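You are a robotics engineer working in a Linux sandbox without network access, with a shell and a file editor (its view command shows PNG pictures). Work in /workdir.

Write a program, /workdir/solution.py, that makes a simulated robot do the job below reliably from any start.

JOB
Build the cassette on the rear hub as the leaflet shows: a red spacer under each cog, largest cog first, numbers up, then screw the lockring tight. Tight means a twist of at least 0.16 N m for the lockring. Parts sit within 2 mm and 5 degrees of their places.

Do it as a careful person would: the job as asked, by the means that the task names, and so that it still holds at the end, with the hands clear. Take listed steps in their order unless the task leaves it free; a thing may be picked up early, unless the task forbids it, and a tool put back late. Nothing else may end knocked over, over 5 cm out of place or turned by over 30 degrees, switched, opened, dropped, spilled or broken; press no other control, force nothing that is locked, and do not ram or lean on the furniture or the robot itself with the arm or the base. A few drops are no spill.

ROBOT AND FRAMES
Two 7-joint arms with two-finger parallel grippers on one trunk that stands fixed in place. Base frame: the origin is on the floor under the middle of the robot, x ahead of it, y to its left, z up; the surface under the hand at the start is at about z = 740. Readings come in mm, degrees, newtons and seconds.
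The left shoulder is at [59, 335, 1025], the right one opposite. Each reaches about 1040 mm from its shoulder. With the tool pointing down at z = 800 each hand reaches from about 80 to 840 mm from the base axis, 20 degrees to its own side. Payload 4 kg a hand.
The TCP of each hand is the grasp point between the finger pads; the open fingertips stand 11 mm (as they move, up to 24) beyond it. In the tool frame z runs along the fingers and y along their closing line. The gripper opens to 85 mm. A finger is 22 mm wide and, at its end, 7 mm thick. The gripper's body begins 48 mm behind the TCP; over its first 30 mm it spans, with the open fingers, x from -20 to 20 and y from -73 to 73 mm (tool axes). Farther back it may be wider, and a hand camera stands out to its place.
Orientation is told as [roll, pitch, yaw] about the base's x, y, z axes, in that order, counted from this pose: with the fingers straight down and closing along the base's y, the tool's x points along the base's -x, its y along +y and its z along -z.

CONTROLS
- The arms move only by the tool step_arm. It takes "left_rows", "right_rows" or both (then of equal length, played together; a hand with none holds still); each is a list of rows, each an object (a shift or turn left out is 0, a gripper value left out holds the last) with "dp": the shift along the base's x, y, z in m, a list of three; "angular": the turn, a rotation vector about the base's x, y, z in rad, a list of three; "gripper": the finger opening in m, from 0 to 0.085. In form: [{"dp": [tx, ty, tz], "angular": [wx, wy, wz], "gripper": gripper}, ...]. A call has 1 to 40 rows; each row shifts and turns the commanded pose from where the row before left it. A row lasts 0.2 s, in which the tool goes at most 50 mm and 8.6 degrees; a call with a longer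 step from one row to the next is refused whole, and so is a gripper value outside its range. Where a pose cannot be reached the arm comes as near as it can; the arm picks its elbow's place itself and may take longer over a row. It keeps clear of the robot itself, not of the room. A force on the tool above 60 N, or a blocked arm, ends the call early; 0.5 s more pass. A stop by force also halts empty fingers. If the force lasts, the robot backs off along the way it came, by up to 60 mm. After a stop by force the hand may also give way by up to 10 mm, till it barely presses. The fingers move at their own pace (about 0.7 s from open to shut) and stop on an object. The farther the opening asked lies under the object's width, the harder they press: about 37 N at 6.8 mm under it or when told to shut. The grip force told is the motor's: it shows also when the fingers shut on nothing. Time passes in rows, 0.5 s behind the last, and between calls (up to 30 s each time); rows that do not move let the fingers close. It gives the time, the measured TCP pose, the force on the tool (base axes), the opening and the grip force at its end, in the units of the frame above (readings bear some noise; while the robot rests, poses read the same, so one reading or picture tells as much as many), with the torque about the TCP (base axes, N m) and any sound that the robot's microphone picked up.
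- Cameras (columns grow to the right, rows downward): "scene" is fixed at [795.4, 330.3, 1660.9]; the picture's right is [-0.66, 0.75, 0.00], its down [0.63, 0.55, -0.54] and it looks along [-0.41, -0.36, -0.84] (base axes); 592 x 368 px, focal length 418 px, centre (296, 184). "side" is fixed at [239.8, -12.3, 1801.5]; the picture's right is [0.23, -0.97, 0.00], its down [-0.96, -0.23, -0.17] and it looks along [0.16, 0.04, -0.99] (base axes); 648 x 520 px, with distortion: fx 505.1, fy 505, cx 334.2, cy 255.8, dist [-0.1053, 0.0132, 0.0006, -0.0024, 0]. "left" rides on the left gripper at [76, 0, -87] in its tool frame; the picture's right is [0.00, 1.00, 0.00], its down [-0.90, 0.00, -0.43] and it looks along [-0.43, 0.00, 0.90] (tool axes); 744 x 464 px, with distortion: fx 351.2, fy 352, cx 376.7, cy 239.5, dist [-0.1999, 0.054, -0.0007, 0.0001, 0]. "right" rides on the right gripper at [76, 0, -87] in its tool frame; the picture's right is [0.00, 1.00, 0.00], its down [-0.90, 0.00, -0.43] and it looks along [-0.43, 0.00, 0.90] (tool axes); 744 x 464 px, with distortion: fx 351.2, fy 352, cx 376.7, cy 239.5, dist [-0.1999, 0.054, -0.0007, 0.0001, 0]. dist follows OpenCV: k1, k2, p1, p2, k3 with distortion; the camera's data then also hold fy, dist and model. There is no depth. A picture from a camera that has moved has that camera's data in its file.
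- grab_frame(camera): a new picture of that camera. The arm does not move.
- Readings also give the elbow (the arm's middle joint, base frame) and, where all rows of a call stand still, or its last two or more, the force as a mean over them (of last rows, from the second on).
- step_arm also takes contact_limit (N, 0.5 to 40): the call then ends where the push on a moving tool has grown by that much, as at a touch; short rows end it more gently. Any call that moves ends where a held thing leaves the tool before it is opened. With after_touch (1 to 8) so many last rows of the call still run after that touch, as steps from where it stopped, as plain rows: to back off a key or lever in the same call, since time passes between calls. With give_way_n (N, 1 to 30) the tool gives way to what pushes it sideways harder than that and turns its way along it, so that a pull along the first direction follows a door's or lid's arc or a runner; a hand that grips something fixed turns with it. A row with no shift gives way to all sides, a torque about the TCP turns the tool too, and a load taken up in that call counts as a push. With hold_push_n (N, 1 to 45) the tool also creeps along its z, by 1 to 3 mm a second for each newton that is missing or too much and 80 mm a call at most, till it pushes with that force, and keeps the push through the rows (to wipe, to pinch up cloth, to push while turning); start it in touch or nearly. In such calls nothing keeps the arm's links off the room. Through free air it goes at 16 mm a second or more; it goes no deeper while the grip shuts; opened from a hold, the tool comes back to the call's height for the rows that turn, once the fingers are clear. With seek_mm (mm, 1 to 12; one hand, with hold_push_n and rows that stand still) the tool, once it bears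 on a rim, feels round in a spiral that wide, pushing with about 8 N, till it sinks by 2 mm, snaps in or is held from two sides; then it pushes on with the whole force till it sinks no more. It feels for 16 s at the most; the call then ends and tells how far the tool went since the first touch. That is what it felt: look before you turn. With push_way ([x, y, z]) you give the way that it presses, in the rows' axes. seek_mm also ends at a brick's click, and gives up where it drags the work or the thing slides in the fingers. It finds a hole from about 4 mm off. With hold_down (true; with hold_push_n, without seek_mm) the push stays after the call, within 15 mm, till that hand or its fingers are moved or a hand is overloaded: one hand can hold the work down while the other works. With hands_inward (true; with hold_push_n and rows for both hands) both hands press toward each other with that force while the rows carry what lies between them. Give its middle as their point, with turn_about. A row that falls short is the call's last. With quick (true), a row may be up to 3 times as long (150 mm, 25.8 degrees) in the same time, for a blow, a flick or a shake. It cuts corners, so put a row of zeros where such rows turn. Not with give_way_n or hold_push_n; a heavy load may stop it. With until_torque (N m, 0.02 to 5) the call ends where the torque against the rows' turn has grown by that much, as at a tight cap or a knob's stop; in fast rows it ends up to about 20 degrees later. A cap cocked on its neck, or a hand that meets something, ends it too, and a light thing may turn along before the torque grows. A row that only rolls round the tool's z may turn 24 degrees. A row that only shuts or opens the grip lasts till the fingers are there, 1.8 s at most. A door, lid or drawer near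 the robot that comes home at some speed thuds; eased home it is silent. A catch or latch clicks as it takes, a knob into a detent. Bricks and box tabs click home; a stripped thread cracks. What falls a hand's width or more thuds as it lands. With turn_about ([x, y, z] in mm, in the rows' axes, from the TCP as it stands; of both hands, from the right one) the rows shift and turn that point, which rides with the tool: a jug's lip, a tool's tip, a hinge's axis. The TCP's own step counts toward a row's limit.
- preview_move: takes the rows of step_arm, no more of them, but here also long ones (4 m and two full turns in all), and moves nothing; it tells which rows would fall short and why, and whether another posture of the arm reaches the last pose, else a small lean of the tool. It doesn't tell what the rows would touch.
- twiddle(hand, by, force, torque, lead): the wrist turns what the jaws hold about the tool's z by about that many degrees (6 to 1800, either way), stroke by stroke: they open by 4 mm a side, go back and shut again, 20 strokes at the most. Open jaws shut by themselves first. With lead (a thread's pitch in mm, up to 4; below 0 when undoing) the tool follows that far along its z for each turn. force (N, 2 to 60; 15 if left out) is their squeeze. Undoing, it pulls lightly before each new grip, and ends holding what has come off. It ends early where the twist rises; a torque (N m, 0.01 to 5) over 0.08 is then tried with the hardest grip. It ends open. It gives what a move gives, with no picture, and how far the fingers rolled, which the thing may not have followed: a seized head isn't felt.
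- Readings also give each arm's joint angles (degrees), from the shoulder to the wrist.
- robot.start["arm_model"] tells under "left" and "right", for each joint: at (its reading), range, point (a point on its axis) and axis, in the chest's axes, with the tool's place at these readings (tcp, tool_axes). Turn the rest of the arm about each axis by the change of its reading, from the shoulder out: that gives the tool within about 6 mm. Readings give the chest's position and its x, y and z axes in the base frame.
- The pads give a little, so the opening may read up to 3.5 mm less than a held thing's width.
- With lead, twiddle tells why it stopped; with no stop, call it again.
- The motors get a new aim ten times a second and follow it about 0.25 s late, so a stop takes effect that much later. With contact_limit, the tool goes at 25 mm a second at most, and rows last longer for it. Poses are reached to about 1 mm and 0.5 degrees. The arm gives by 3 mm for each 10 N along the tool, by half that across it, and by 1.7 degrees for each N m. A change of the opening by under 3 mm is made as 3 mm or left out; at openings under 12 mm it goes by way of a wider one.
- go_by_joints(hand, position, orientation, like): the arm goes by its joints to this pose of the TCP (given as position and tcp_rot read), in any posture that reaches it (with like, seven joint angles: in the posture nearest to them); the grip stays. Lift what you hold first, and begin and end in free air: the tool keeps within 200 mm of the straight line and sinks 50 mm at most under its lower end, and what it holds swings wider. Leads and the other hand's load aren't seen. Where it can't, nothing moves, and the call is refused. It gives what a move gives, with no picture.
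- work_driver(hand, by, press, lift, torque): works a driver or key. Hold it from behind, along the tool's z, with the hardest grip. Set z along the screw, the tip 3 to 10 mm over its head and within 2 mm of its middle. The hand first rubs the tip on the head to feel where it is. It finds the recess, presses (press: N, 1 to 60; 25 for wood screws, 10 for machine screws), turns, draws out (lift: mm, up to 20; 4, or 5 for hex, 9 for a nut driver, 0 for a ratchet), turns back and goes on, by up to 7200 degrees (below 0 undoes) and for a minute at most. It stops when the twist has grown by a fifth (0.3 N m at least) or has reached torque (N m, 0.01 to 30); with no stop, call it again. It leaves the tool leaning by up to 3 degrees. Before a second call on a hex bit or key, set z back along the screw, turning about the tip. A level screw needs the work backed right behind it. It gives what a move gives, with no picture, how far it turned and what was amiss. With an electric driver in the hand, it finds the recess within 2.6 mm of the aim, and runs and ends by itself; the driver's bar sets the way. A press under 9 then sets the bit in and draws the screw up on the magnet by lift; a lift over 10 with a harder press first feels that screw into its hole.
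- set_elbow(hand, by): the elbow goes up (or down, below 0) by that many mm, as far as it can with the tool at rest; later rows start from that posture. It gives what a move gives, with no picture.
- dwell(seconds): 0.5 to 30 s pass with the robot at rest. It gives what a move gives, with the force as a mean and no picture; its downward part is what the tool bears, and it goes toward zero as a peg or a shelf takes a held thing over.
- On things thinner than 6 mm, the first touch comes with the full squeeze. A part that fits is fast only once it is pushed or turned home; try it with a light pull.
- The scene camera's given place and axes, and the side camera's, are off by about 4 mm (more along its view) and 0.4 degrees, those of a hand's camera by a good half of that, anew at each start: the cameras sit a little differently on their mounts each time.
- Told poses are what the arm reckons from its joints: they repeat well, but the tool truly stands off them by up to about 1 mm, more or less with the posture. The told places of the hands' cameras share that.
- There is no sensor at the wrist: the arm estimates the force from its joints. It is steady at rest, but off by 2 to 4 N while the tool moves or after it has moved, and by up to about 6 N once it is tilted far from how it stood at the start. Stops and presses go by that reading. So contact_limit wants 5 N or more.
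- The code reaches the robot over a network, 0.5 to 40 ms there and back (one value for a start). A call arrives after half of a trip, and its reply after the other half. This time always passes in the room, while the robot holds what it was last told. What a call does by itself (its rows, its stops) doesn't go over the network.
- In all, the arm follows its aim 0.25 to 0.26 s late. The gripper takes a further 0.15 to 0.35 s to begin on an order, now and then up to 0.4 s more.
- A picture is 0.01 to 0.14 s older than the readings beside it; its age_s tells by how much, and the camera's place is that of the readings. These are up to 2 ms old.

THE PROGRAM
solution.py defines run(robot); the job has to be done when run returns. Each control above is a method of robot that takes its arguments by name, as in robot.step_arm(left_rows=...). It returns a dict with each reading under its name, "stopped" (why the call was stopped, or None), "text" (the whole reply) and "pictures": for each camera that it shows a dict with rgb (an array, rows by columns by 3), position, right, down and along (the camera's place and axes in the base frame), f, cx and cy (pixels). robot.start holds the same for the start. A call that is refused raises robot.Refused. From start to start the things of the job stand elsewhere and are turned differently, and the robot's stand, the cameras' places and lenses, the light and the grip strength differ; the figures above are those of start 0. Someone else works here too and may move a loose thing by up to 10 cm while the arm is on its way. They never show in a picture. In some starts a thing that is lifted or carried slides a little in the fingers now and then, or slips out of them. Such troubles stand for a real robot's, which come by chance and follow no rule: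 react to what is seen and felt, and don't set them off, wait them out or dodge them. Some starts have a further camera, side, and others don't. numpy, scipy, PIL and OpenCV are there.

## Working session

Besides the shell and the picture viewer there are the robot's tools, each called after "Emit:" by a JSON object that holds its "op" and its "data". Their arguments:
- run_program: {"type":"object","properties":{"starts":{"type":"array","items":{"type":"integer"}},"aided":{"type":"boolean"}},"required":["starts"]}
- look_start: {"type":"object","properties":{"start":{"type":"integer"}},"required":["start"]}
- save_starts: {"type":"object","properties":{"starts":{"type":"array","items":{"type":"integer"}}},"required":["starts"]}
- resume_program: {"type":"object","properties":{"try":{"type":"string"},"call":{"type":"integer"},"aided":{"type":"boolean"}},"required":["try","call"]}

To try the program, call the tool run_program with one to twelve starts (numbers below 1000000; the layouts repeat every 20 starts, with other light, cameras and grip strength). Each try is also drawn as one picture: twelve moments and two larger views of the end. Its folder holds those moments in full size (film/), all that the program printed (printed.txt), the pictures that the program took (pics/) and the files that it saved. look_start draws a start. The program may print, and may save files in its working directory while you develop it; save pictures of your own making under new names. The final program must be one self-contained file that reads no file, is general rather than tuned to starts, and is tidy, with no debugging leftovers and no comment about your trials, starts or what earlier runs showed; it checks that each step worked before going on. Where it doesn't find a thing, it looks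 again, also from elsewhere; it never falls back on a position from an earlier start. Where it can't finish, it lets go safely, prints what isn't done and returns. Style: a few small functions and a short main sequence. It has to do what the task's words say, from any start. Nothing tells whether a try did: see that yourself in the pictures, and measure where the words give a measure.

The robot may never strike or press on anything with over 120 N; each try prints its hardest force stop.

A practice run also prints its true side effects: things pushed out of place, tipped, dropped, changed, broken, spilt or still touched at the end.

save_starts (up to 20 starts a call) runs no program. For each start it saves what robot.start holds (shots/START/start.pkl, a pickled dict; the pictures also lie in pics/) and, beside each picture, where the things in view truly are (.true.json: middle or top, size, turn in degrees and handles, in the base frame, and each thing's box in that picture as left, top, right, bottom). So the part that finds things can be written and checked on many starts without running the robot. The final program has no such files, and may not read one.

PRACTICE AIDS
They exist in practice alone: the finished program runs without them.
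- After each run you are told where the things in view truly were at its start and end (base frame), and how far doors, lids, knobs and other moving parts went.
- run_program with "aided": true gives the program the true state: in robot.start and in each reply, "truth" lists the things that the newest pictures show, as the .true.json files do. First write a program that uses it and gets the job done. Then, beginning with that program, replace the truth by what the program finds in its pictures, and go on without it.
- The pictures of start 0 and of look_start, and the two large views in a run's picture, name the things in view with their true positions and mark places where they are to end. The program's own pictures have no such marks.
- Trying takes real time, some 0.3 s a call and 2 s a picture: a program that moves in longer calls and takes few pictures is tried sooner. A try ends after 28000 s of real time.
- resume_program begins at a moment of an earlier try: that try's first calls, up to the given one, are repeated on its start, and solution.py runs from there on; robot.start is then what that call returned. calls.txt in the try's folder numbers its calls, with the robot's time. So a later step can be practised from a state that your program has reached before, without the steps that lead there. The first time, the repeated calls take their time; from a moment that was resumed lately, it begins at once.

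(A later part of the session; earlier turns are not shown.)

```bash
cd /workdir && ls && wc -l src/*.py && cat build.sh && cat ed.py && cat dev.py
```

```text
build.sh
common.py
crop.py
dev.py
dv.py
e.py
e1.py
e10.py
e11.py
e12.py
e13.py
e14.py
e15.py
e16.py
e17.py
e18.py
e2.py
e3.py
e4.py
e5.py
e6.py
e7.py
e8.py
e9.py
ed.py
edit1.py
edit2.py
edit3.py
geo.py
inhand.pkl
lg.sh
mk.sh
mkres.py
mkset.py
mont.py
pics
runs
set.pkl
shots
solution.py
sp.pkl
src
src_039
src_054
st1.py
st2.py
start0
t1.py
t10.py
t11.py
t12.py
t13.py
t14.py
t15.py
t2.py
t20.py
t21.py
t22.py
t3.py
t4.py
t5.py
t6.py
t7.py
t8.py
t9.py
tail.py
v
x1.py
x2.py
x3.py
x4.py
x5.py
x6.py
x7.py
xdrop.py
xlib.py
xx.py
   67 src/a_head.py
   62 src/b_shapes.py
  134 src/c_vision.py
  159 src/d_hand.py
  213 src/e_find.py
  127 src/f_grasp.py
  359 src/g_steps.py
 1121 total
#!/bin/bash
# usage: build.sh [dev tail]
cd /workdir; cat src/[a-z]_*.py $1 > solution.py; python -c "import ast;ast.parse(open('solution.py').read())"; wc -l solution.py
def sub(f,*pairs):
    f=__import__('glob').glob('/workdir/src/'+f+'_*.py')[0] if len(f)==1 else f
    s=open(f).read()
    for a,b in zip(pairs[::2],pairs[1::2]):
        assert s.count(a)==1,(f,s.count(a),a); s=s.replace(a,b)
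    open(f,'w').write(s)
def between(f,a,b,new):
    f=__import__('glob').glob('/workdir/src/'+f+'_*.py')[0]
    s=open(f).read(); i=s.index(a); j=s.index(b,i) if b else len(s)
    open(f,'w').write(s[:i]+new+s[j:])


# ======== dev
import time, pickle, builtins
SPENT = {}; JOINTS = open('joints.txt', 'w'); LOG = open('log.txt', 'w'); TRUTH = []; CLOCK = [0]; NPIC = [0]; T0 = time.time()
def describe(x):
    if isinstance(x, np.ndarray) and x.shape == (4, 4):
        return '%s/%s' % (np.round(x[:3, 3], 1).tolist(), np.round(Rotation.from_matrix(x[:3, :3]).as_euler('xyz', degrees=True), 1).tolist())
    if isinstance(x, (np.ndarray, float, np.floating)):
        return np.round(np.array(x, float), 2).tolist()
    return x
def note(*a):
    extra = []
    if a[0] in ('examine',) and TRUTH:
        t = min(TRUTH, key=lambda t: np.linalg.norm(np.array(t['centre']) - a[2][:3, 3])); extra = ['TRUE', t['name'][:9], t['centre'], t['yaw'], t['tilt']]
    builtins.print('%5.0f p%d' % (CLOCK[0], NPIC[0]), *[describe(x) for x in a], *extra, file=LOG, flush=True)
def print(*a):
    note('##', *a)
    if not str(a[0]).startswith('on the hub'): builtins.print('%5.0f' % CLOCK[0], *[str(x)[:150] for x in a], flush=True)
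class Spy:
    def __init__(s, r): s.r = r; s.start = r.start; s.Refused = r.Refused
    def __getattr__(s, n):
        def f(**k):
            t0 = time.time(); o = getattr(s.r, n)(**k); SPENT[n] = SPENT.get(n, 0) + time.time() - t0
            if n == 'grab_frame': NPIC[0] += 1
            if 'clock' in o: CLOCK[0] = o['clock']
            if 'left_joint angles' in o and n != 'grab_frame':
                builtins.print('%5.0f %s' % (CLOCK[0], n[:5]), *['%s %s J %s E %s' % (h[0], np.round(o[h + '_position']).astype(int).tolist(), np.round(o[h + '_joint angles']).astype(int).tolist(), np.round(o[h + '_elbow']).astype(int).tolist()) for h in ('left', 'right')], (o['stopped'] or '')[:90], file=JOINTS, flush=True)
            if o.get('truth'):
                t = o['truth']; TRUTH[:] = t.get('things', t) if isinstance(t, dict) else t
            if n == 'preview_move' and 'fall short' in o['text']: note('preview', o['text'][:200].replace('\n', ' '))
            return o
        return f
_run = run
def run(robot):
    _run(Spy(robot)); builtins.print('sim %.0f s, real %.0f s, %d pictures' % (CLOCK[0], time.time() - T0, NPIC[0]), {k: round(v) for k, v in SPENT.items()})
```

```bash
cd /workdir && cat src/a_head.py src/b_shapes.py src/d_hand.py
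```

```text
"""Build a bicycle cassette on the rear hub: eight spacers, eight cogs and the lockring.

Lengths are in mm, angles in degrees, and poses are 4 x 4 matrices in the base frame.
A part's frame lies in the middle of its upper face; a cog's number is on its -x side.
"""
from collections import namedtuple
from contextlib import suppress
from itertools import chain, product

import cv2
import numpy as np
from scipy.optimize import least_squares
from scipy.spatial.transform import Rotation

TABLE_Z = 744.0           # top of the kit's mat, roughly; measured once the hub is found
TOOTH_COUNTS = (21, 19, 17, 16, 15, 14, 13, 12)
# Heights on the hub, from the end of its axle.
CAP_TOP, SPLINE_TOP, SPLINE_SEAT, STAND_FOOT = -4.3, -6.0, -42.0, -150.0
SPACER_THICKNESS = 2.62
WIDE_OPEN = 85.0
WEDGE_OFFSET = 20.0       # how far off its middle the jaws wedge a cog that is wider than they open
SHALLOW_GRIP, DEEP_GRIP = 4.4, 8.5      # how far the fingertips go past the middle of a rim
TIGHT_TWIST = 0.17        # N m, with a margin over the 0.16 asked for
BORE_RADIUS = 16.85
LYING_LEVEL = (8, 8, 8, .01, .01)       # slack of a fit that keeps a part from tilting
UP = np.array([0.0, 0.0, 1.0])


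class Trouble(Exception):
    """A step did not work."""


# ---------------------------------------------------------------- poses

def frame(position=(0, 0, 0), axes=np.eye(3)):
    pose = np.eye(4)
    pose[:3, :3], pose[:3, 3] = axes, position
    return pose


def shift(x=0.0, y=0.0, z=0.0):
    return frame((x, y, z))


def turn(order, *angles):
    return frame(axes=Rotation.from_euler(order, np.squeeze(angles), degrees=True).as_matrix())


def heading(way):
    """The level frame whose x runs along a direction."""
    return turn('z', np.degrees(np.arctan2(way[1], way[0])))


def apply(pose, points):
    """Points of a frame (or of a stack of frames) in the parent frame."""
    return points @ np.swapaxes(pose[..., :3, :3], -1, -2) + pose[..., None, :3, 3]


def tilt_of(pose):
    return np.degrees(np.arccos(np.minimum(np.abs(pose[..., 2, 2]), 1)))


def spokes(count):
    angles = np.arange(count) * 2 * np.pi / count
    return np.column_stack([np.cos(angles), np.sin(angles), np.zeros(count)])


# ---------------------------------------------------------------- the parts

def circle(radius, side, wall=0.0, z=0.0, count=48):
    """Edge rows (point, normal away from the material, depth of the wall below it)."""
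    out = spokes(count)
    return np.column_stack([out * radius + UP * z, out * side, np.full(count, wall)])


def cog_edges(teeth, pitch_radius):
    """Edge rows of a cog for a half-inch chain with a bore of nine splines."""
    half = np.array([[2.2, -3.25, -.57, .82], [3.55, -1.65, -.9, .44], [4.5, .5, -.93, .37]])
    gullet = np.vstack([half, half * [-1, 1, -1, 1], [0, -3.9, 0, 1]])
    rows = np.zeros((len(gullet), 7))
    rows[:, [0, 1, 3, 4]] = gullet * [1, -1, 1, -1] - [0, pitch_radius, 0, 0]

    def around(rows, count, phase=0.0):
        turns = [turn('z', (k + phase) * 360 / count)[:3, :3] for k in range(count)]
        return np.vstack([np.column_stack([rows[:, :3] @ t.T, rows[:, 3:6] @ t.T, rows[:, 6]])
                          for t in turns])

    tip = np.array([[0, -pitch_radius - 2.5, 0, 0, -1, 0, 0]])
    return np.vstack([around(rows, teeth), around(tip, teeth, .5), circle(BORE_RADIUS, -1)])


class Part:
    """A ring-shaped part: its looks, its size, and where it was last seen."""

    def __init__(self, name, look, edges, radius, band, thickness, teeth=0):
        self.name, self.look, self.edges = name, look, edges
        self.radius, self.band, self.thickness, self.teeth = radius, band, thickness, teeth
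        self.spins = [turn('z', k * 120 / teeth) for k in (0, -1, 1)] if teeth else [np.eye(4)]
        self.too_wide = 2 * radius > WIDE_OPEN
        self.pose, self.home = None, None         # where it is, and where it stood in the kit
        self.keyed = False                        # whether its number was seen
        self.tried, self.doubted = [], []         # grasps tried, places where it was not

    @property
    def is_home(self):
        return np.linalg.norm((self.pose - self.home)[:3, 3]) < 9


def cog(teeth):
    pitch_radius = 6.35 / np.sin(np.pi / teeth)
    return Part(f'{teeth}T cog', 'bright', cog_edges(teeth, pitch_radius), pitch_radius + 2,
                (17.1, pitch_radius - 4.1), 1.8, teeth)


def spacer(number):
    edges = np.vstack([circle(20.5, 1, 2.4), circle(17.75, -1, 2.4)])
    return Part(f'spacer {number}', 'red', edges, 20.5, (17.75, 20.5), SPACER_THICKNESS)


def lockring():
    edges = np.vstack([circle(20.2, 1, 3.8), circle(11.1, -1, 8, count=24)])
    return Part('lockring', 'dark', edges, 20, (10.6, 20), 10)


def axle_cap():
    edges = np.vstack([circle(8.3, 1, 1.65), circle(4.7, -1, -3.4)])
    return Part('hub', 'bright', edges, 8.5, (5, 8.5), 3)


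# ---------------------------------------------------------------- the hands

TOOL_DOWN = turn('y', 180)
ARM_REACH, WRIST_TO_TCP = 715.0, 310.0


def finger_reach(opening):
    """How far the fingertips stand beyond the TCP; they swing forward as they shut."""
    return .89 * np.sqrt(57.15 ** 2 - (min(opening, WIDE_OPEN) / 2 - 4.9) ** 2) - 27.3


class Hand:
    """One arm with its gripper and camera."""

    def __init__(self, robot, side):
        self.robot, self.side, self.reply = robot, side, robot.start
        self.sign = 1 if side == 'left' else -1
        self.shoulder = np.add(robot.start['chest position'],
                               robot.start['arm_model'][side]['point'][1])
        self.mount_error = np.eye(4)
        self.hub = None          # the end of the axle, as this arm reckons it
        self.load = None         # pose of the held part in the tool frame

    def reading(self, name):
        return self.reply[f'{self.side}_{name}']

    @property
    def pose(self):
        return shift(*self.reading('position')) @ turn('xyz', self.reading('tcp_rot')) @ TOOL_DOWN

    def look(self):
        shot = self.robot.grab_frame(camera=self.side)['pictures'][self.side]
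        return Picture(shot, self.mount_error)

    def stretch(self, pose):
        return np.linalg.norm(pose[:3, 3] - WRIST_TO_TCP * pose[:3, 2] - self.shoulder)

    def bearing(self, point):
        return np.degrees(np.arctan2(*(point[:2] - self.shoulder[:2])[::-1]))

    def lean_and_roll(self, pose):
        """The tool's lean as a rotation vector, and its roll (0 to 360) from the wrist's stop."""
        axis = np.cross(UP, -pose[:3, 2])
        lean = axis / max(np.linalg.norm(axis), 1e-9) * np.arccos(np.clip(-pose[2, 2], -1, 1))
        level = Rotation.from_rotvec(-lean).as_matrix() @ (pose @ TOOL_DOWN)[:3, :3]
        yaw = np.degrees(np.arctan2(level[1, 0], level[0, 0]))
        return lean, (yaw - self.bearing(pose[:3, 3])) % 360

    def leaning(self, pose, offset=np.eye(4)):
        """A pose with an offset, tipped toward the shoulder as far as the reach demands."""
        way = self.bearing(pose[:3, 3])
        for lean in range(0, 40, 2):
            tipped = frame(pose[:3, 3], (turn('zyz', -way, -lean, way) @ pose)[:3, :3]) @ offset
            if self.stretch(tipped) < ARM_REACH:
                break
        return tipped

    def down_at(self, point, roll, offset=np.eye(4)):
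        return self.leaning(shift(*point) @ turn('z', roll + self.bearing(point)) @ TOOL_DOWN, offset)

    def above(self, pose):
        """A pose drawn back along the fingers to above everything on the bench."""
        return self.leaning(pose @ shift(z=min(0, (self.hub[2, 3] + 45 - pose[2, 3]) / pose[2, 2])))

    def rows(self, goals, step, turn_step=7.5):
        """Rows from the present pose through the goals, round the way that the wrist can go."""
        rows, start = [], self.pose
        lean, roll = self.lean_and_roll(start)
        roll += 360 * round((180 - self.sign * self.reading('joint angles')[6] - roll) / 360)
        for goal in goals:
            new_lean, new_roll = self.lean_and_roll(goal)
            if abs((new_roll - roll + 180) % 360 - 180) < 20:
                new_roll += 360 * round((roll - new_roll) / 360)
            yaws = roll + self.bearing(start[:3, 3]), new_roll + self.bearing(goal[:3, 3])
            way = goal[:3, 3] - start[:3, 3]
            angle = abs(yaws[1] - yaws[0]) + np.degrees(np.linalg.norm(new_lean - lean))
            count = int(max(np.linalg.norm(way) / step, angle / turn_step)) + 1
            turns = (Rotation.from_rotvec(np.linspace(lean, new_lean, count + 1))
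                     * Rotation.from_rotvec(np.outer(np.radians(np.linspace(*yaws, count + 1)), UP)))
            rows += [{'dp': (way / count / 1000).tolist(), 'angular': w.tolist()}
                     for w in (turns[1:] * turns[:-1].inv()).as_rotvec()]
            start, lean, roll = goal, new_lean, new_roll
        return rows

    def play(self, rows, **options):
        """Play rows; tells whether a touch ended them early."""
        for first in range(0, len(rows), 40):
            self.reply = self.robot.step_arm(**{f'{self.side}_rows': rows[first:first + 40]},
                                             **options)
            stopped = self.reply['stopped']
            if not stopped:
                continue
            if 'left the tool' in stopped and self.load is not None:
                self.load = None
                raise Trouble('it slipped out of the fingers')
            if 'left the tool' not in stopped and not options:
                raise Trouble(stopped)
            return 'left the tool' not in stopped
        return False

    def can_reach(self, goals):
        rows = self.rows(goals, 150, 30)[:40]
        return 'fall short' not in self.robot.preview_move(**{f'{self.side}_rows': rows})['text']

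    def move(self, goal, opening=None, step=None):
        for _ in range(3):
            rows = self.rows([goal], step or (45 if self.load is None else 25))
            if opening is not None:
                rows[0]['gripper'] = min(opening, WIDE_OPEN) / 1000
            self.play(rows + [{}])
            if np.linalg.norm((self.pose - goal)[:3, 3]) < 6:
                return
        raise Trouble(f'the {self.side} hand fell short of its goal')

    def feel(self, goal, step=4.0, force=8.0):
        """Move slowly toward a pose; tells whether something was touched on the way."""
        return self.play(self.rows([goal], step, 4), contact_limit=force)

    def grip(self, opening):
        """Open or shut the jaws, going on where rubbing fingertips end the call early."""
        for _ in range(3):
            self.play([{'gripper': float(np.clip(opening, 0, WIDE_OPEN)) / 1000}, {}, {}])
            if not self.reply['stopped']:
                return

    def rise(self):
        if self.pose[2, 3] < self.hub[2, 3] + 40:
            self.move(self.above(self.pose))

    def travel(self, goal, opening=None):
        """Go to a pose over the top of things, unless it is close by."""
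        ahead = np.linalg.inv(self.pose) @ goal
        if np.hypot(*ahead[:2, 3]) > 15 or np.trace(ahead[:3, :3]) < 2.96:
            self.rise()
            if goal[2, 3] < self.hub[2, 3] + 40:
                self.move(self.above(goal), opening)
        self.move(goal, opening)

    def is_twisted(self, limit):
        """Whether rolling the hand has dragged the elbow round, toward the shoulder's stops."""
        _, raised, swung, *_ = self.reading('joint angles')
        return abs(swung) > limit or raised < -limit / 4

    def park(self):
        """Go aside and bring the elbow back up over the arm."""
        x, y, z = self.hub[:3, 3]
        place = np.array([max(x - 130, 430), y + 380 * self.sign, z + 160])
        roll = np.clip(self.lean_and_roll(self.pose)[1], 40, 320)
        with suppress(Trouble):
            if np.linalg.norm(self.pose[:3, 3] - place) > 30:
                self.travel(self.down_at(place, roll))
        with suppress(self.robot.Refused):
            if self.is_twisted(30) and self.pose[2, 3] > z + 120:
                like = [-self.sign * self.bearing(place), 20, 0, 80, 0, 80, self.sign * (180 - roll)]
                self.reply = self.robot.go_by_joints(
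                    hand=self.side, position=self.reading('position'),
                    orientation=self.reading('tcp_rot'), like=[float(angle) for angle in like])
```

```bash
cd /workdir && cat src/c_vision.py src/e_find.py
```

```text
# ---------------------------------------------------------------- seeing

class Picture:
    """A camera picture, with maps that are high on metal, red, dark, green and blue things."""

    def __init__(self, shot, mount_error=np.eye(4)):
        axes = np.column_stack([shot['right'], shot['down'], shot['along']])
        self.told = frame(shot['position'], axes)
        self.pose = self.told @ mount_error
        self.focal = np.array([shot['f'], shot.get('fy', shot['f'])])
        self.centre = np.array([shot['cx'], shot['cy']])
        self.dist = shot.get('dist', np.zeros(5))
        rgb = cv2.GaussianBlur(shot['rgb'].astype(np.float32), (0, 0), .6)
        r, g, b = np.log(rgb + .4 * np.median(rgb)).transpose(2, 0, 1)
        self.maps = {'bright': (r + 2 * b) / 3, 'red': r - g, 'dark': r + 1.5 * b - 3 * g,
                     'green': g - np.maximum(r, b), 'blue': b - (r + g) / 2}

    def pixels(self, points):
        local = (points - self.pose[:3, 3]) @ self.pose[:3, :3]
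        x, y = np.moveaxis(local[..., :2] / np.maximum(local[..., 2:], 1), -1, 0)
        k1, k2, p1, p2, k3 = self.dist
        r2 = np.minimum(x * x + y * y, 2.5)
        radial = 1 + r2 * (k1 + r2 * (k2 + r2 * k3))
        bent = [x * radial + 2 * p1 * x * y + p2 * (r2 + 2 * x * x),
                y * radial + 2 * p2 * x * y + p1 * (r2 + 2 * y * y)]
        return np.stack(bent, -1) * self.focal + self.centre

    def read(self, look, pixels):
        """A map's values at some pixels; outside the picture it goes on as at the border."""
        table = pixels.reshape(-1, pixels.shape[-2], 2).astype(np.float32)
        values = [cv2.remap(self.maps[look], table[i:i + 30000], None, cv2.INTER_LINEAR,
                            borderMode=cv2.BORDER_REPLICATE) for i in range(0, len(table), 30000)]
        return np.vstack(values).reshape(pixels.shape[:-1])

    def plan_view(self, look, middle, half, cell):
        """The map as seen from straight above on a level square, and that square's points."""
        steps = np.arange(-half, half + cell / 2, cell)
        grid = np.stack(np.meshgrid(steps, steps, 0, indexing='ij'), -1)[:, :, 0] + middle
        pixels = self.pixels(grid)
        inside = ((pixels > 0) & (pixels < self.maps[look].shape[::-1])).all(-1)
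        return np.where(inside, self.read(look, pixels), np.median(self.maps[look])), grid


def ring_spots(picture, part, middle, half, count):
    """The places near a point that look most like a ring of the part's colour and size."""
    cell = part.band[0] / 11
    view, grid = picture.plan_view(part.look, middle, half + 1.3 * part.radius, cell)
    band = cv2.dilate(view, np.ones((3, 3)))
    radii = np.array([np.mean(part.band), .5 * part.band[0], 1.3 * part.radius]) / cell
    score = 0
    for way in spokes(16)[:, :2]:
        on, inside, outside = (np.roll(layer, -np.round(way * radius).astype(int), (0, 1))
                               for layer, radius in zip((band, view, view), radii))
        score = score + np.tanh(3 * (on - inside)) + np.tanh(3 * (on - outside))
    score = cv2.GaussianBlur(score, (0, 0), 1)
    peaks = (score == cv2.dilate(score, np.ones((9, 9))))
    peaks &= np.abs(grid - middle).max(-1) <= half
    return grid[peaks][np.argsort(-score[peaks])[:count]]


def edge_steps(picture, part, poses, reach):
    """For each pose and edge point: how sharply the map falls across it, at 13 offsets."""
    points = apply(poses, part.edges[:, :3])
    normals = apply(poses, part.edges[:, 3:6]) - poses[:, None, :3, 3]
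    axis = poses[:, None, :3, 2]
    sight = points - picture.pose[:3, 3]
    wall_shows = (sight * normals).sum(-1) * (sight * axis).sum(-1) > 0
    points = points - axis * (wall_shows * part.edges[:, 6])[..., None]
    here = picture.pixels(points)
    per_mm = picture.pixels(points + normals) - here
    pixel = np.linalg.norm(sight, axis=-1).mean() / picture.focal[0]
    offsets = np.linspace(-4 / 3, 4 / 3, 17) * max(reach, 2.5 * pixel)
    values = picture.read(part.look, here[:, :, None] + per_mm[:, :, None] * offsets[:, None])
    across = np.cross(np.cross(axis, normals), sight)
    across /= np.linalg.norm(across, axis=-1, keepdims=True)
    return values[..., :-4] - values[..., 4:], offsets[2:-2], points, normals, across


def fit(pictures, part, guesses, slack=(8, 8, 8, 25, 25), reach=4.0):
    """Draw each guessed pose onto the part's edges; gives the best pose and its match (0 to 1).

    slack tells how far the guesses may be off: along x, y, z and about x, y.
    """
    poses = start = np.array(guesses).reshape(-1, 4, 4)
    poses, swell = poses.copy(), np.zeros((len(poses), 1))
    spin_slack = 30 if part.teeth else .1
    stiffness = np.diag(np.r_[slack[:3], np.radians([*slack[3:], spin_slack]), 1] ** -2.0)
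    for stage in (1, 1, .8, .6, .5, .4, .3, .25, .2, .2, .2):
        turned = Rotation.from_matrix(poses[:, :3, :3] @ start[:, :3, :3].transpose(0, 2, 1))
        drift = np.hstack([(poses - start)[:, :3, 3], turned.as_rotvec(), swell])
        matrix, pull = stiffness, -drift @ stiffness
        for picture in pictures:
            steps, offsets, points, normals, across = edge_steps(picture, part, poses, reach * stage)
            sharp = np.maximum(steps, 1e-4) ** 3 * np.exp(-(offsets / offsets[-1]) ** 2)
            found = sharp @ offsets / sharp.sum(-1) - swell
            weight = np.clip(steps.max(-1) / .25, 0, 1) ** 2 / (1 + (2.5 * found / offsets[-1]) ** 2)
            weight *= 8 / offsets[-1] ** 2
            slope = (across * normals).sum(-1, keepdims=True)
            rows = np.dstack([across, np.cross(points - poses[:, None, :3, 3], across), slope])
            matrix = matrix + np.einsum('sni,sn,snj->sij', rows, weight, rows, optimize=True)
            pull = pull + np.einsum('sni,sn->si', rows, weight * found * slope[..., 0])
        step = np.linalg.solve(matrix, pull[..., None])[..., 0]
        poses[:, :3, :3] = Rotation.from_rotvec(step[:, 3:6]).as_matrix() @ poses[:, :3, :3]
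        poses[:, :3, 3] += step[:, :3]
        swell = swell + step[:, 6:]
    match = np.mean([edge_match(picture, part, poses) for picture in pictures], 0)
    best = np.argmax(match - tilt_of(poses) / 400)
    return poses[best], match[best]


def edge_match(picture, part, poses):
    steps = edge_steps(picture, part, poses, 1.2)[0]
    own = steps[..., 5:8].max(-1) - .5 * np.maximum(steps[..., [0, -1]].max(-1), 0)
    return np.clip(own / .12, 0, 1).mean(-1)


def read_number(picture, part, pose):
    """A cog's pose turned by whole teeth to where its number is, or None if none shows."""
    height = min(6.8, .8 * (part.band[1] - part.band[0]) - .45)
    text = np.zeros((40, 140), np.uint8)
    for left, letter in zip((30, 56, 87), f'{part.teeth}T'):
        cv2.putText(text, letter, (left, 34), cv2.FONT_HERSHEY_SIMPLEX, 1.35, 255, 4)
    cell = height / 32
    blur = np.linalg.norm(pose[:3, 3] - picture.pose[:3, 3]) / picture.focal[0] / cell
    text = -cv2.GaussianBlur(text.astype(np.float32), (0, 0), max(blur, 2))[8:34, 14:126]
    down, right = np.mgrid[-17:17, -62:62] * cell
    patch = np.stack([.1 - np.mean(part.band) - down, -right, 0 * down], -1)
    poses = [pose @ turn('z', k * 360 / part.teeth) for k in range(part.teeth)]
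    scores = [cv2.matchTemplate(picture.read('bright', picture.pixels(apply(p, patch))), text,
                                cv2.TM_CCOEFF_NORMED).max() for p in poses]
    note('number', part.name, np.sort(scores)[-2:], np.argmax(scores))
    return poses[np.argmax(scores)] if max(scores) > .76 else None


# ---------------------------------------------------------------- finding the hub and the parts

class Bench:
    """What is known of the work: the hands, the parts in building order, the kit's posts."""

    def __init__(self, robot):
        self.robot = robot
        self.hands = [Hand(robot, 'left'), Hand(robot, 'right')]
        self.loose = [part for k, teeth in enumerate(TOOTH_COUNTS)
                      for part in (spacer(k + 1), cog(teeth))] + [lockring()]
        self.built, self.posts = [], []
        self.hand = self.hands[0]

    @property
    def hub(self):
        return self.hands[0].hub

    def use(self, hand):
        """Make this the working hand, and clear the other out of its way."""
        self.hands[hand is self.hands[0]].park()
        if hand.is_twisted(60):
            hand.park()
        self.hand = hand
        return hand

    def upright_hand(self):
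        """Work with a hand that reaches the hub with its fingers straight down."""
        over = self.hub @ shift(z=60) @ TOOL_DOWN
        return self.use(min(self.hands, key=lambda hand: (max(hand.stretch(over), ARM_REACH),
                                                          hand is not self.hand)))

    def height(self, part):
        """How far a part's lower face is over the mat."""
        return part.pose[2, 3] - part.thickness - self.hub[2, 3] - STAND_FOOT

    def seat(self, part):
        """The height, from the axle's end, of the next part's lower face once it is on."""
        if part.look == 'dark':
            return SPLINE_TOP - 1.5
        return SPLINE_SEAT + sum(done.thickness for done in self.built)

    def top_cog(self, part):
        """The height of the cog that the fingertips meet when they put the next part on."""
        return self.seat(part) - SPACER_THICKNESS * bool(part.teeth)


def stand_place(pictures):
    """Roughly where the hub's blue stand is: the bluest spot with green mat all round it."""
    score = 0
    for picture in pictures:
        (green, grid), (blue, _) = (picture.plan_view(look, np.array([550, 0, TABLE_Z]), 500, 4)
                                    for look in ('green', 'blue'))
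        score = score + (cv2.blur((blue > .15) * 1.0, (19, 19))
                         * cv2.blur((green > .08) * 1.0, (55, 55)) ** 2)
    return grid[np.unravel_index(np.argmax(score), score.shape)]


def see_cap(picture, hub, half=0):
    """The hub's pose as the bright cap on its axle shows it, or None."""
    cap, guess = axle_cap(), hub @ shift(z=CAP_TOP)
    spots = ring_spots(picture, cap, guess[:3, 3], half, 4) if half else [guess[:3, 3]]
    pose, match = fit([picture], cap, [frame(spot, hub[:3, :3]) for spot in spots],
                      (4, 4, .01, .01, .01), 2.5)
    note('cap', pose, match)
    return frame(pose[:3, 3] - UP * CAP_TOP, hub[:3, :3]) if match > .6 else None


def calibrate(hand):
    """Find the hub and the camera's place on its mount: view the axle all round, then touch it."""
    sights = []
    for roll, aside, height in ((40, 0, 110), (40, -60, 50), (40, 0, 40), (180, 0, 40),
                                (180, 30, 130), (320, 0, 40)):
        roll = 180 + (roll - 180) * hand.sign
        hand.move(hand.down_at(hand.hub[:3, 3], roll, shift(aside, 0, -height)), WIDE_OPEN)
        picture = hand.look()
        hub = see_cap(picture, hand.hub, 12 if sights else 45)
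        if hub is not None:
            sights.append((picture, picture.pixels(hub[:3, 3] + UP * CAP_TOP)))
            hand.hub = hub
        elif not sights:
            break
    if len(sights) < 5:
        raise Trouble('the hub was not found')

    def misfit(values, touched):
        hand.mount_error = shift(*values[3:6]) @ turn('xyz', values[6:])
        errors = [values[3:6] / 2.5, values[6:] / .25, [(values[2] - z) / .1 for z in touched]]
        for picture, pixel in sights:
            picture.pose = picture.told @ hand.mount_error
            errors.append((picture.pixels(values[:3] + UP * CAP_TOP) - pixel) / .5)
        return np.concatenate(errors)

    def solve(*touched):
        found = least_squares(misfit, np.r_[hand.hub[:3, 3], np.zeros(6)], args=(touched,)).x
        note('calibration', found, misfit(found, touched)[6:])
        hand.hub[:3, 3] = found[:3]
        misfit(found, touched)

    solve()
    above = hand.down_at(hand.hub[:3, 3], roll, shift(z=-finger_reach(0) - 12))
    hand.grip(0)
    hand.move(above)
    if not hand.feel(above @ shift(z=20), 1, 5):
        raise Trouble('the axle was not felt')
    solve((hand.pose @ shift(z=finger_reach(0)))[2, 3] - .08 * tilt_of(above))
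    hand.rise()


def find_hub(bench):
    """Find the hub for both hands; if it is not where it seemed to be, look again from above."""
    pictures = [Picture(shot) for shot in bench.robot.start['pictures'].values()]
    for retry in bench.hands + [None]:
        for hand in bench.hands:
            hand.hub, hand.mount_error = shift(*stand_place(pictures) - UP * STAND_FOOT), np.eye(4)
        try:
            calibrate(bench.use(bench.hands[1]))
            bench.hands[0].hub = bench.hands[1].hub.copy()
            return calibrate(bench.use(bench.hands[0]))
        except Trouble:
            if retry is None:
                raise
            bench.use(retry).travel(retry.down_at(np.array([400, 100 * retry.sign, 1130]),
                                                  180 - 145 * retry.sign))
            pictures = [retry.look()]


def lying_ways(part):
    """Turns that a part may have when it lies flat or leans on something."""
    leans = [turn('zyz', -way, tilt, way) for tilt, count in ((0, 1), (18, 6), (36, 10))
             for way in np.arange(count) * 360 / count]
    return np.array([lean @ spin for lean in leans for spin in part.spins])


def plausible(bench, part, pose):
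    """Whether a part can rest there: on the bench or the hub, and not where another part is."""
    x, y, z = pose[:3, 3] - bench.hub[:3, 3]
    on_hub = np.hypot(x, y) < 50 and bench.seat(part) - 1 < z < 25
    on_bench = STAND_FOOT - 12 < z < STAND_FOOT + 45 and np.hypot(x, y) > 30
    taken = [other.pose[:3, 3] for other in bench.loose if other is not part
             and other.look == part.look and other.pose is not None]
    return (on_hub or on_bench) and all(np.linalg.norm(pose[:2, 3] - p[:2]) > 14 for p in taken)


def sightings(bench, picture, part, fussy):
    """Where a part may be in a picture of the kit, as (merit, pose); fussy keeps to the mat."""
    middle = bench.hub[:3, 3]
    spots = list(ring_spots(picture, part, middle + UP * (STAND_FOOT + 12), 330, 14))
    for height in (0, bench.seat(part) + part.thickness):
        spots += list(ring_spots(picture, part, middle + UP * height, 35, 1))
    for spot in spots:
        pose, match = fit([picture], part, shift(*spot) @ lying_ways(part), reach=5)
        bore = picture.pixels(apply(pose, spokes(12) * .6 * part.band[0]))
        on_mat = np.sort(picture.read('green', bore))[-4] > .06
        away = np.linalg.norm(pose[:2, 3] - middle[:2])
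        match -= .15 * sum(np.linalg.norm((pose - old)[:2, 3]) < 14 for old in part.doubted)
        if match > .62 and (not fussy or (match > .8 and (on_mat or away < 30))):
            yield match - away / 1000, pose


def overviews(bench):
    """Pictures of the kit, first from afar, then of each corner and from other sides."""
    for x, y, distance, roll in ((-10, 90, 430, 35), (110, 130, 300, 35), (-130, 150, 300, 35),
                                 (0, 60, 280, 270), (20, 250, 380, 100), (60, 40, 300, 130)):
        for hand in bench.hands:
            target = bench.hub[:3, 3] + [x, y * hand.sign, STAND_FOOT]
            offset = shift(.36 * distance - 76, 0, 87 - .93 * distance)
            with suppress(Trouble):
                bench.use(hand).travel(hand.down_at(target, 180 + (roll - 180) * hand.sign, offset),
                                       WIDE_OPEN)
            yield hand.look()


def survey(bench):
    """Look over the kit till every loose part has a place; gives the pictures that it took."""
    pictures, views = [], overviews(bench)
    while missing := [part for part in bench.loose if part.pose is None]:
        pictures.append(next(views, None))
        if pictures[-1] is None:
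            raise Trouble('not found: ' + ', '.join(part.name for part in missing))
        kinds = {(part.look, part.teeth): part for part in missing}
        seen = {kind: list(sightings(bench, pictures[-1], part, fussy=len(pictures) <= 6))
                for kind, part in kinds.items()}
        offers = [(*offer, part) for part in missing for offer in seen[part.look, part.teeth]]
        for merit, pose, part in sorted(offers, key=lambda offer: -offer[0]):
            if part.pose is None and plausible(bench, part, pose):
                part.pose = pose
                note('found', part.name, pose, merit)
    return pictures


def take_stock(bench):
    """Find every part. Raised ones stand on posts, and the cogs lie keyed as the hub is."""
    pictures = survey(bench)
    spacers = [part for part in bench.loose if part.look == 'red']
    places = sorted((part.pose for part in spacers), key=lambda pose: np.hypot(*(pose - bench.hub)[:2, 3]))
    for part, pose in zip(spacers, places[:1] + places[:0:-1]):     # the handiest ones go on last
        part.pose = pose
    for part in bench.loose:
        part.home = shift(*part.pose[:3, 3])
    bench.posts = [(part.pose, 22 if part.teeth else 17) for part in bench.loose[:-1]
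                   if bench.height(part) > 5]
    cogs, keyed = [part for part in bench.loose if part.teeth], []
    for picture in chain(pictures, overviews(bench)):
        poses = [read_number(picture, part, fit([picture], part, part.pose)[0]) for part in cogs]
        keyed += [pose[:2, 0] for pose in poses if pose is not None]
        if len(keyed) >= 5:
            for hand in bench.hands:
                hand.hub = shift(*hand.hub[:3, 3]) @ heading(np.median(keyed, axis=0))
            note('stock', bench.hub, len(keyed))
            return
    raise Trouble('the numbers on the cogs could not be read')
```

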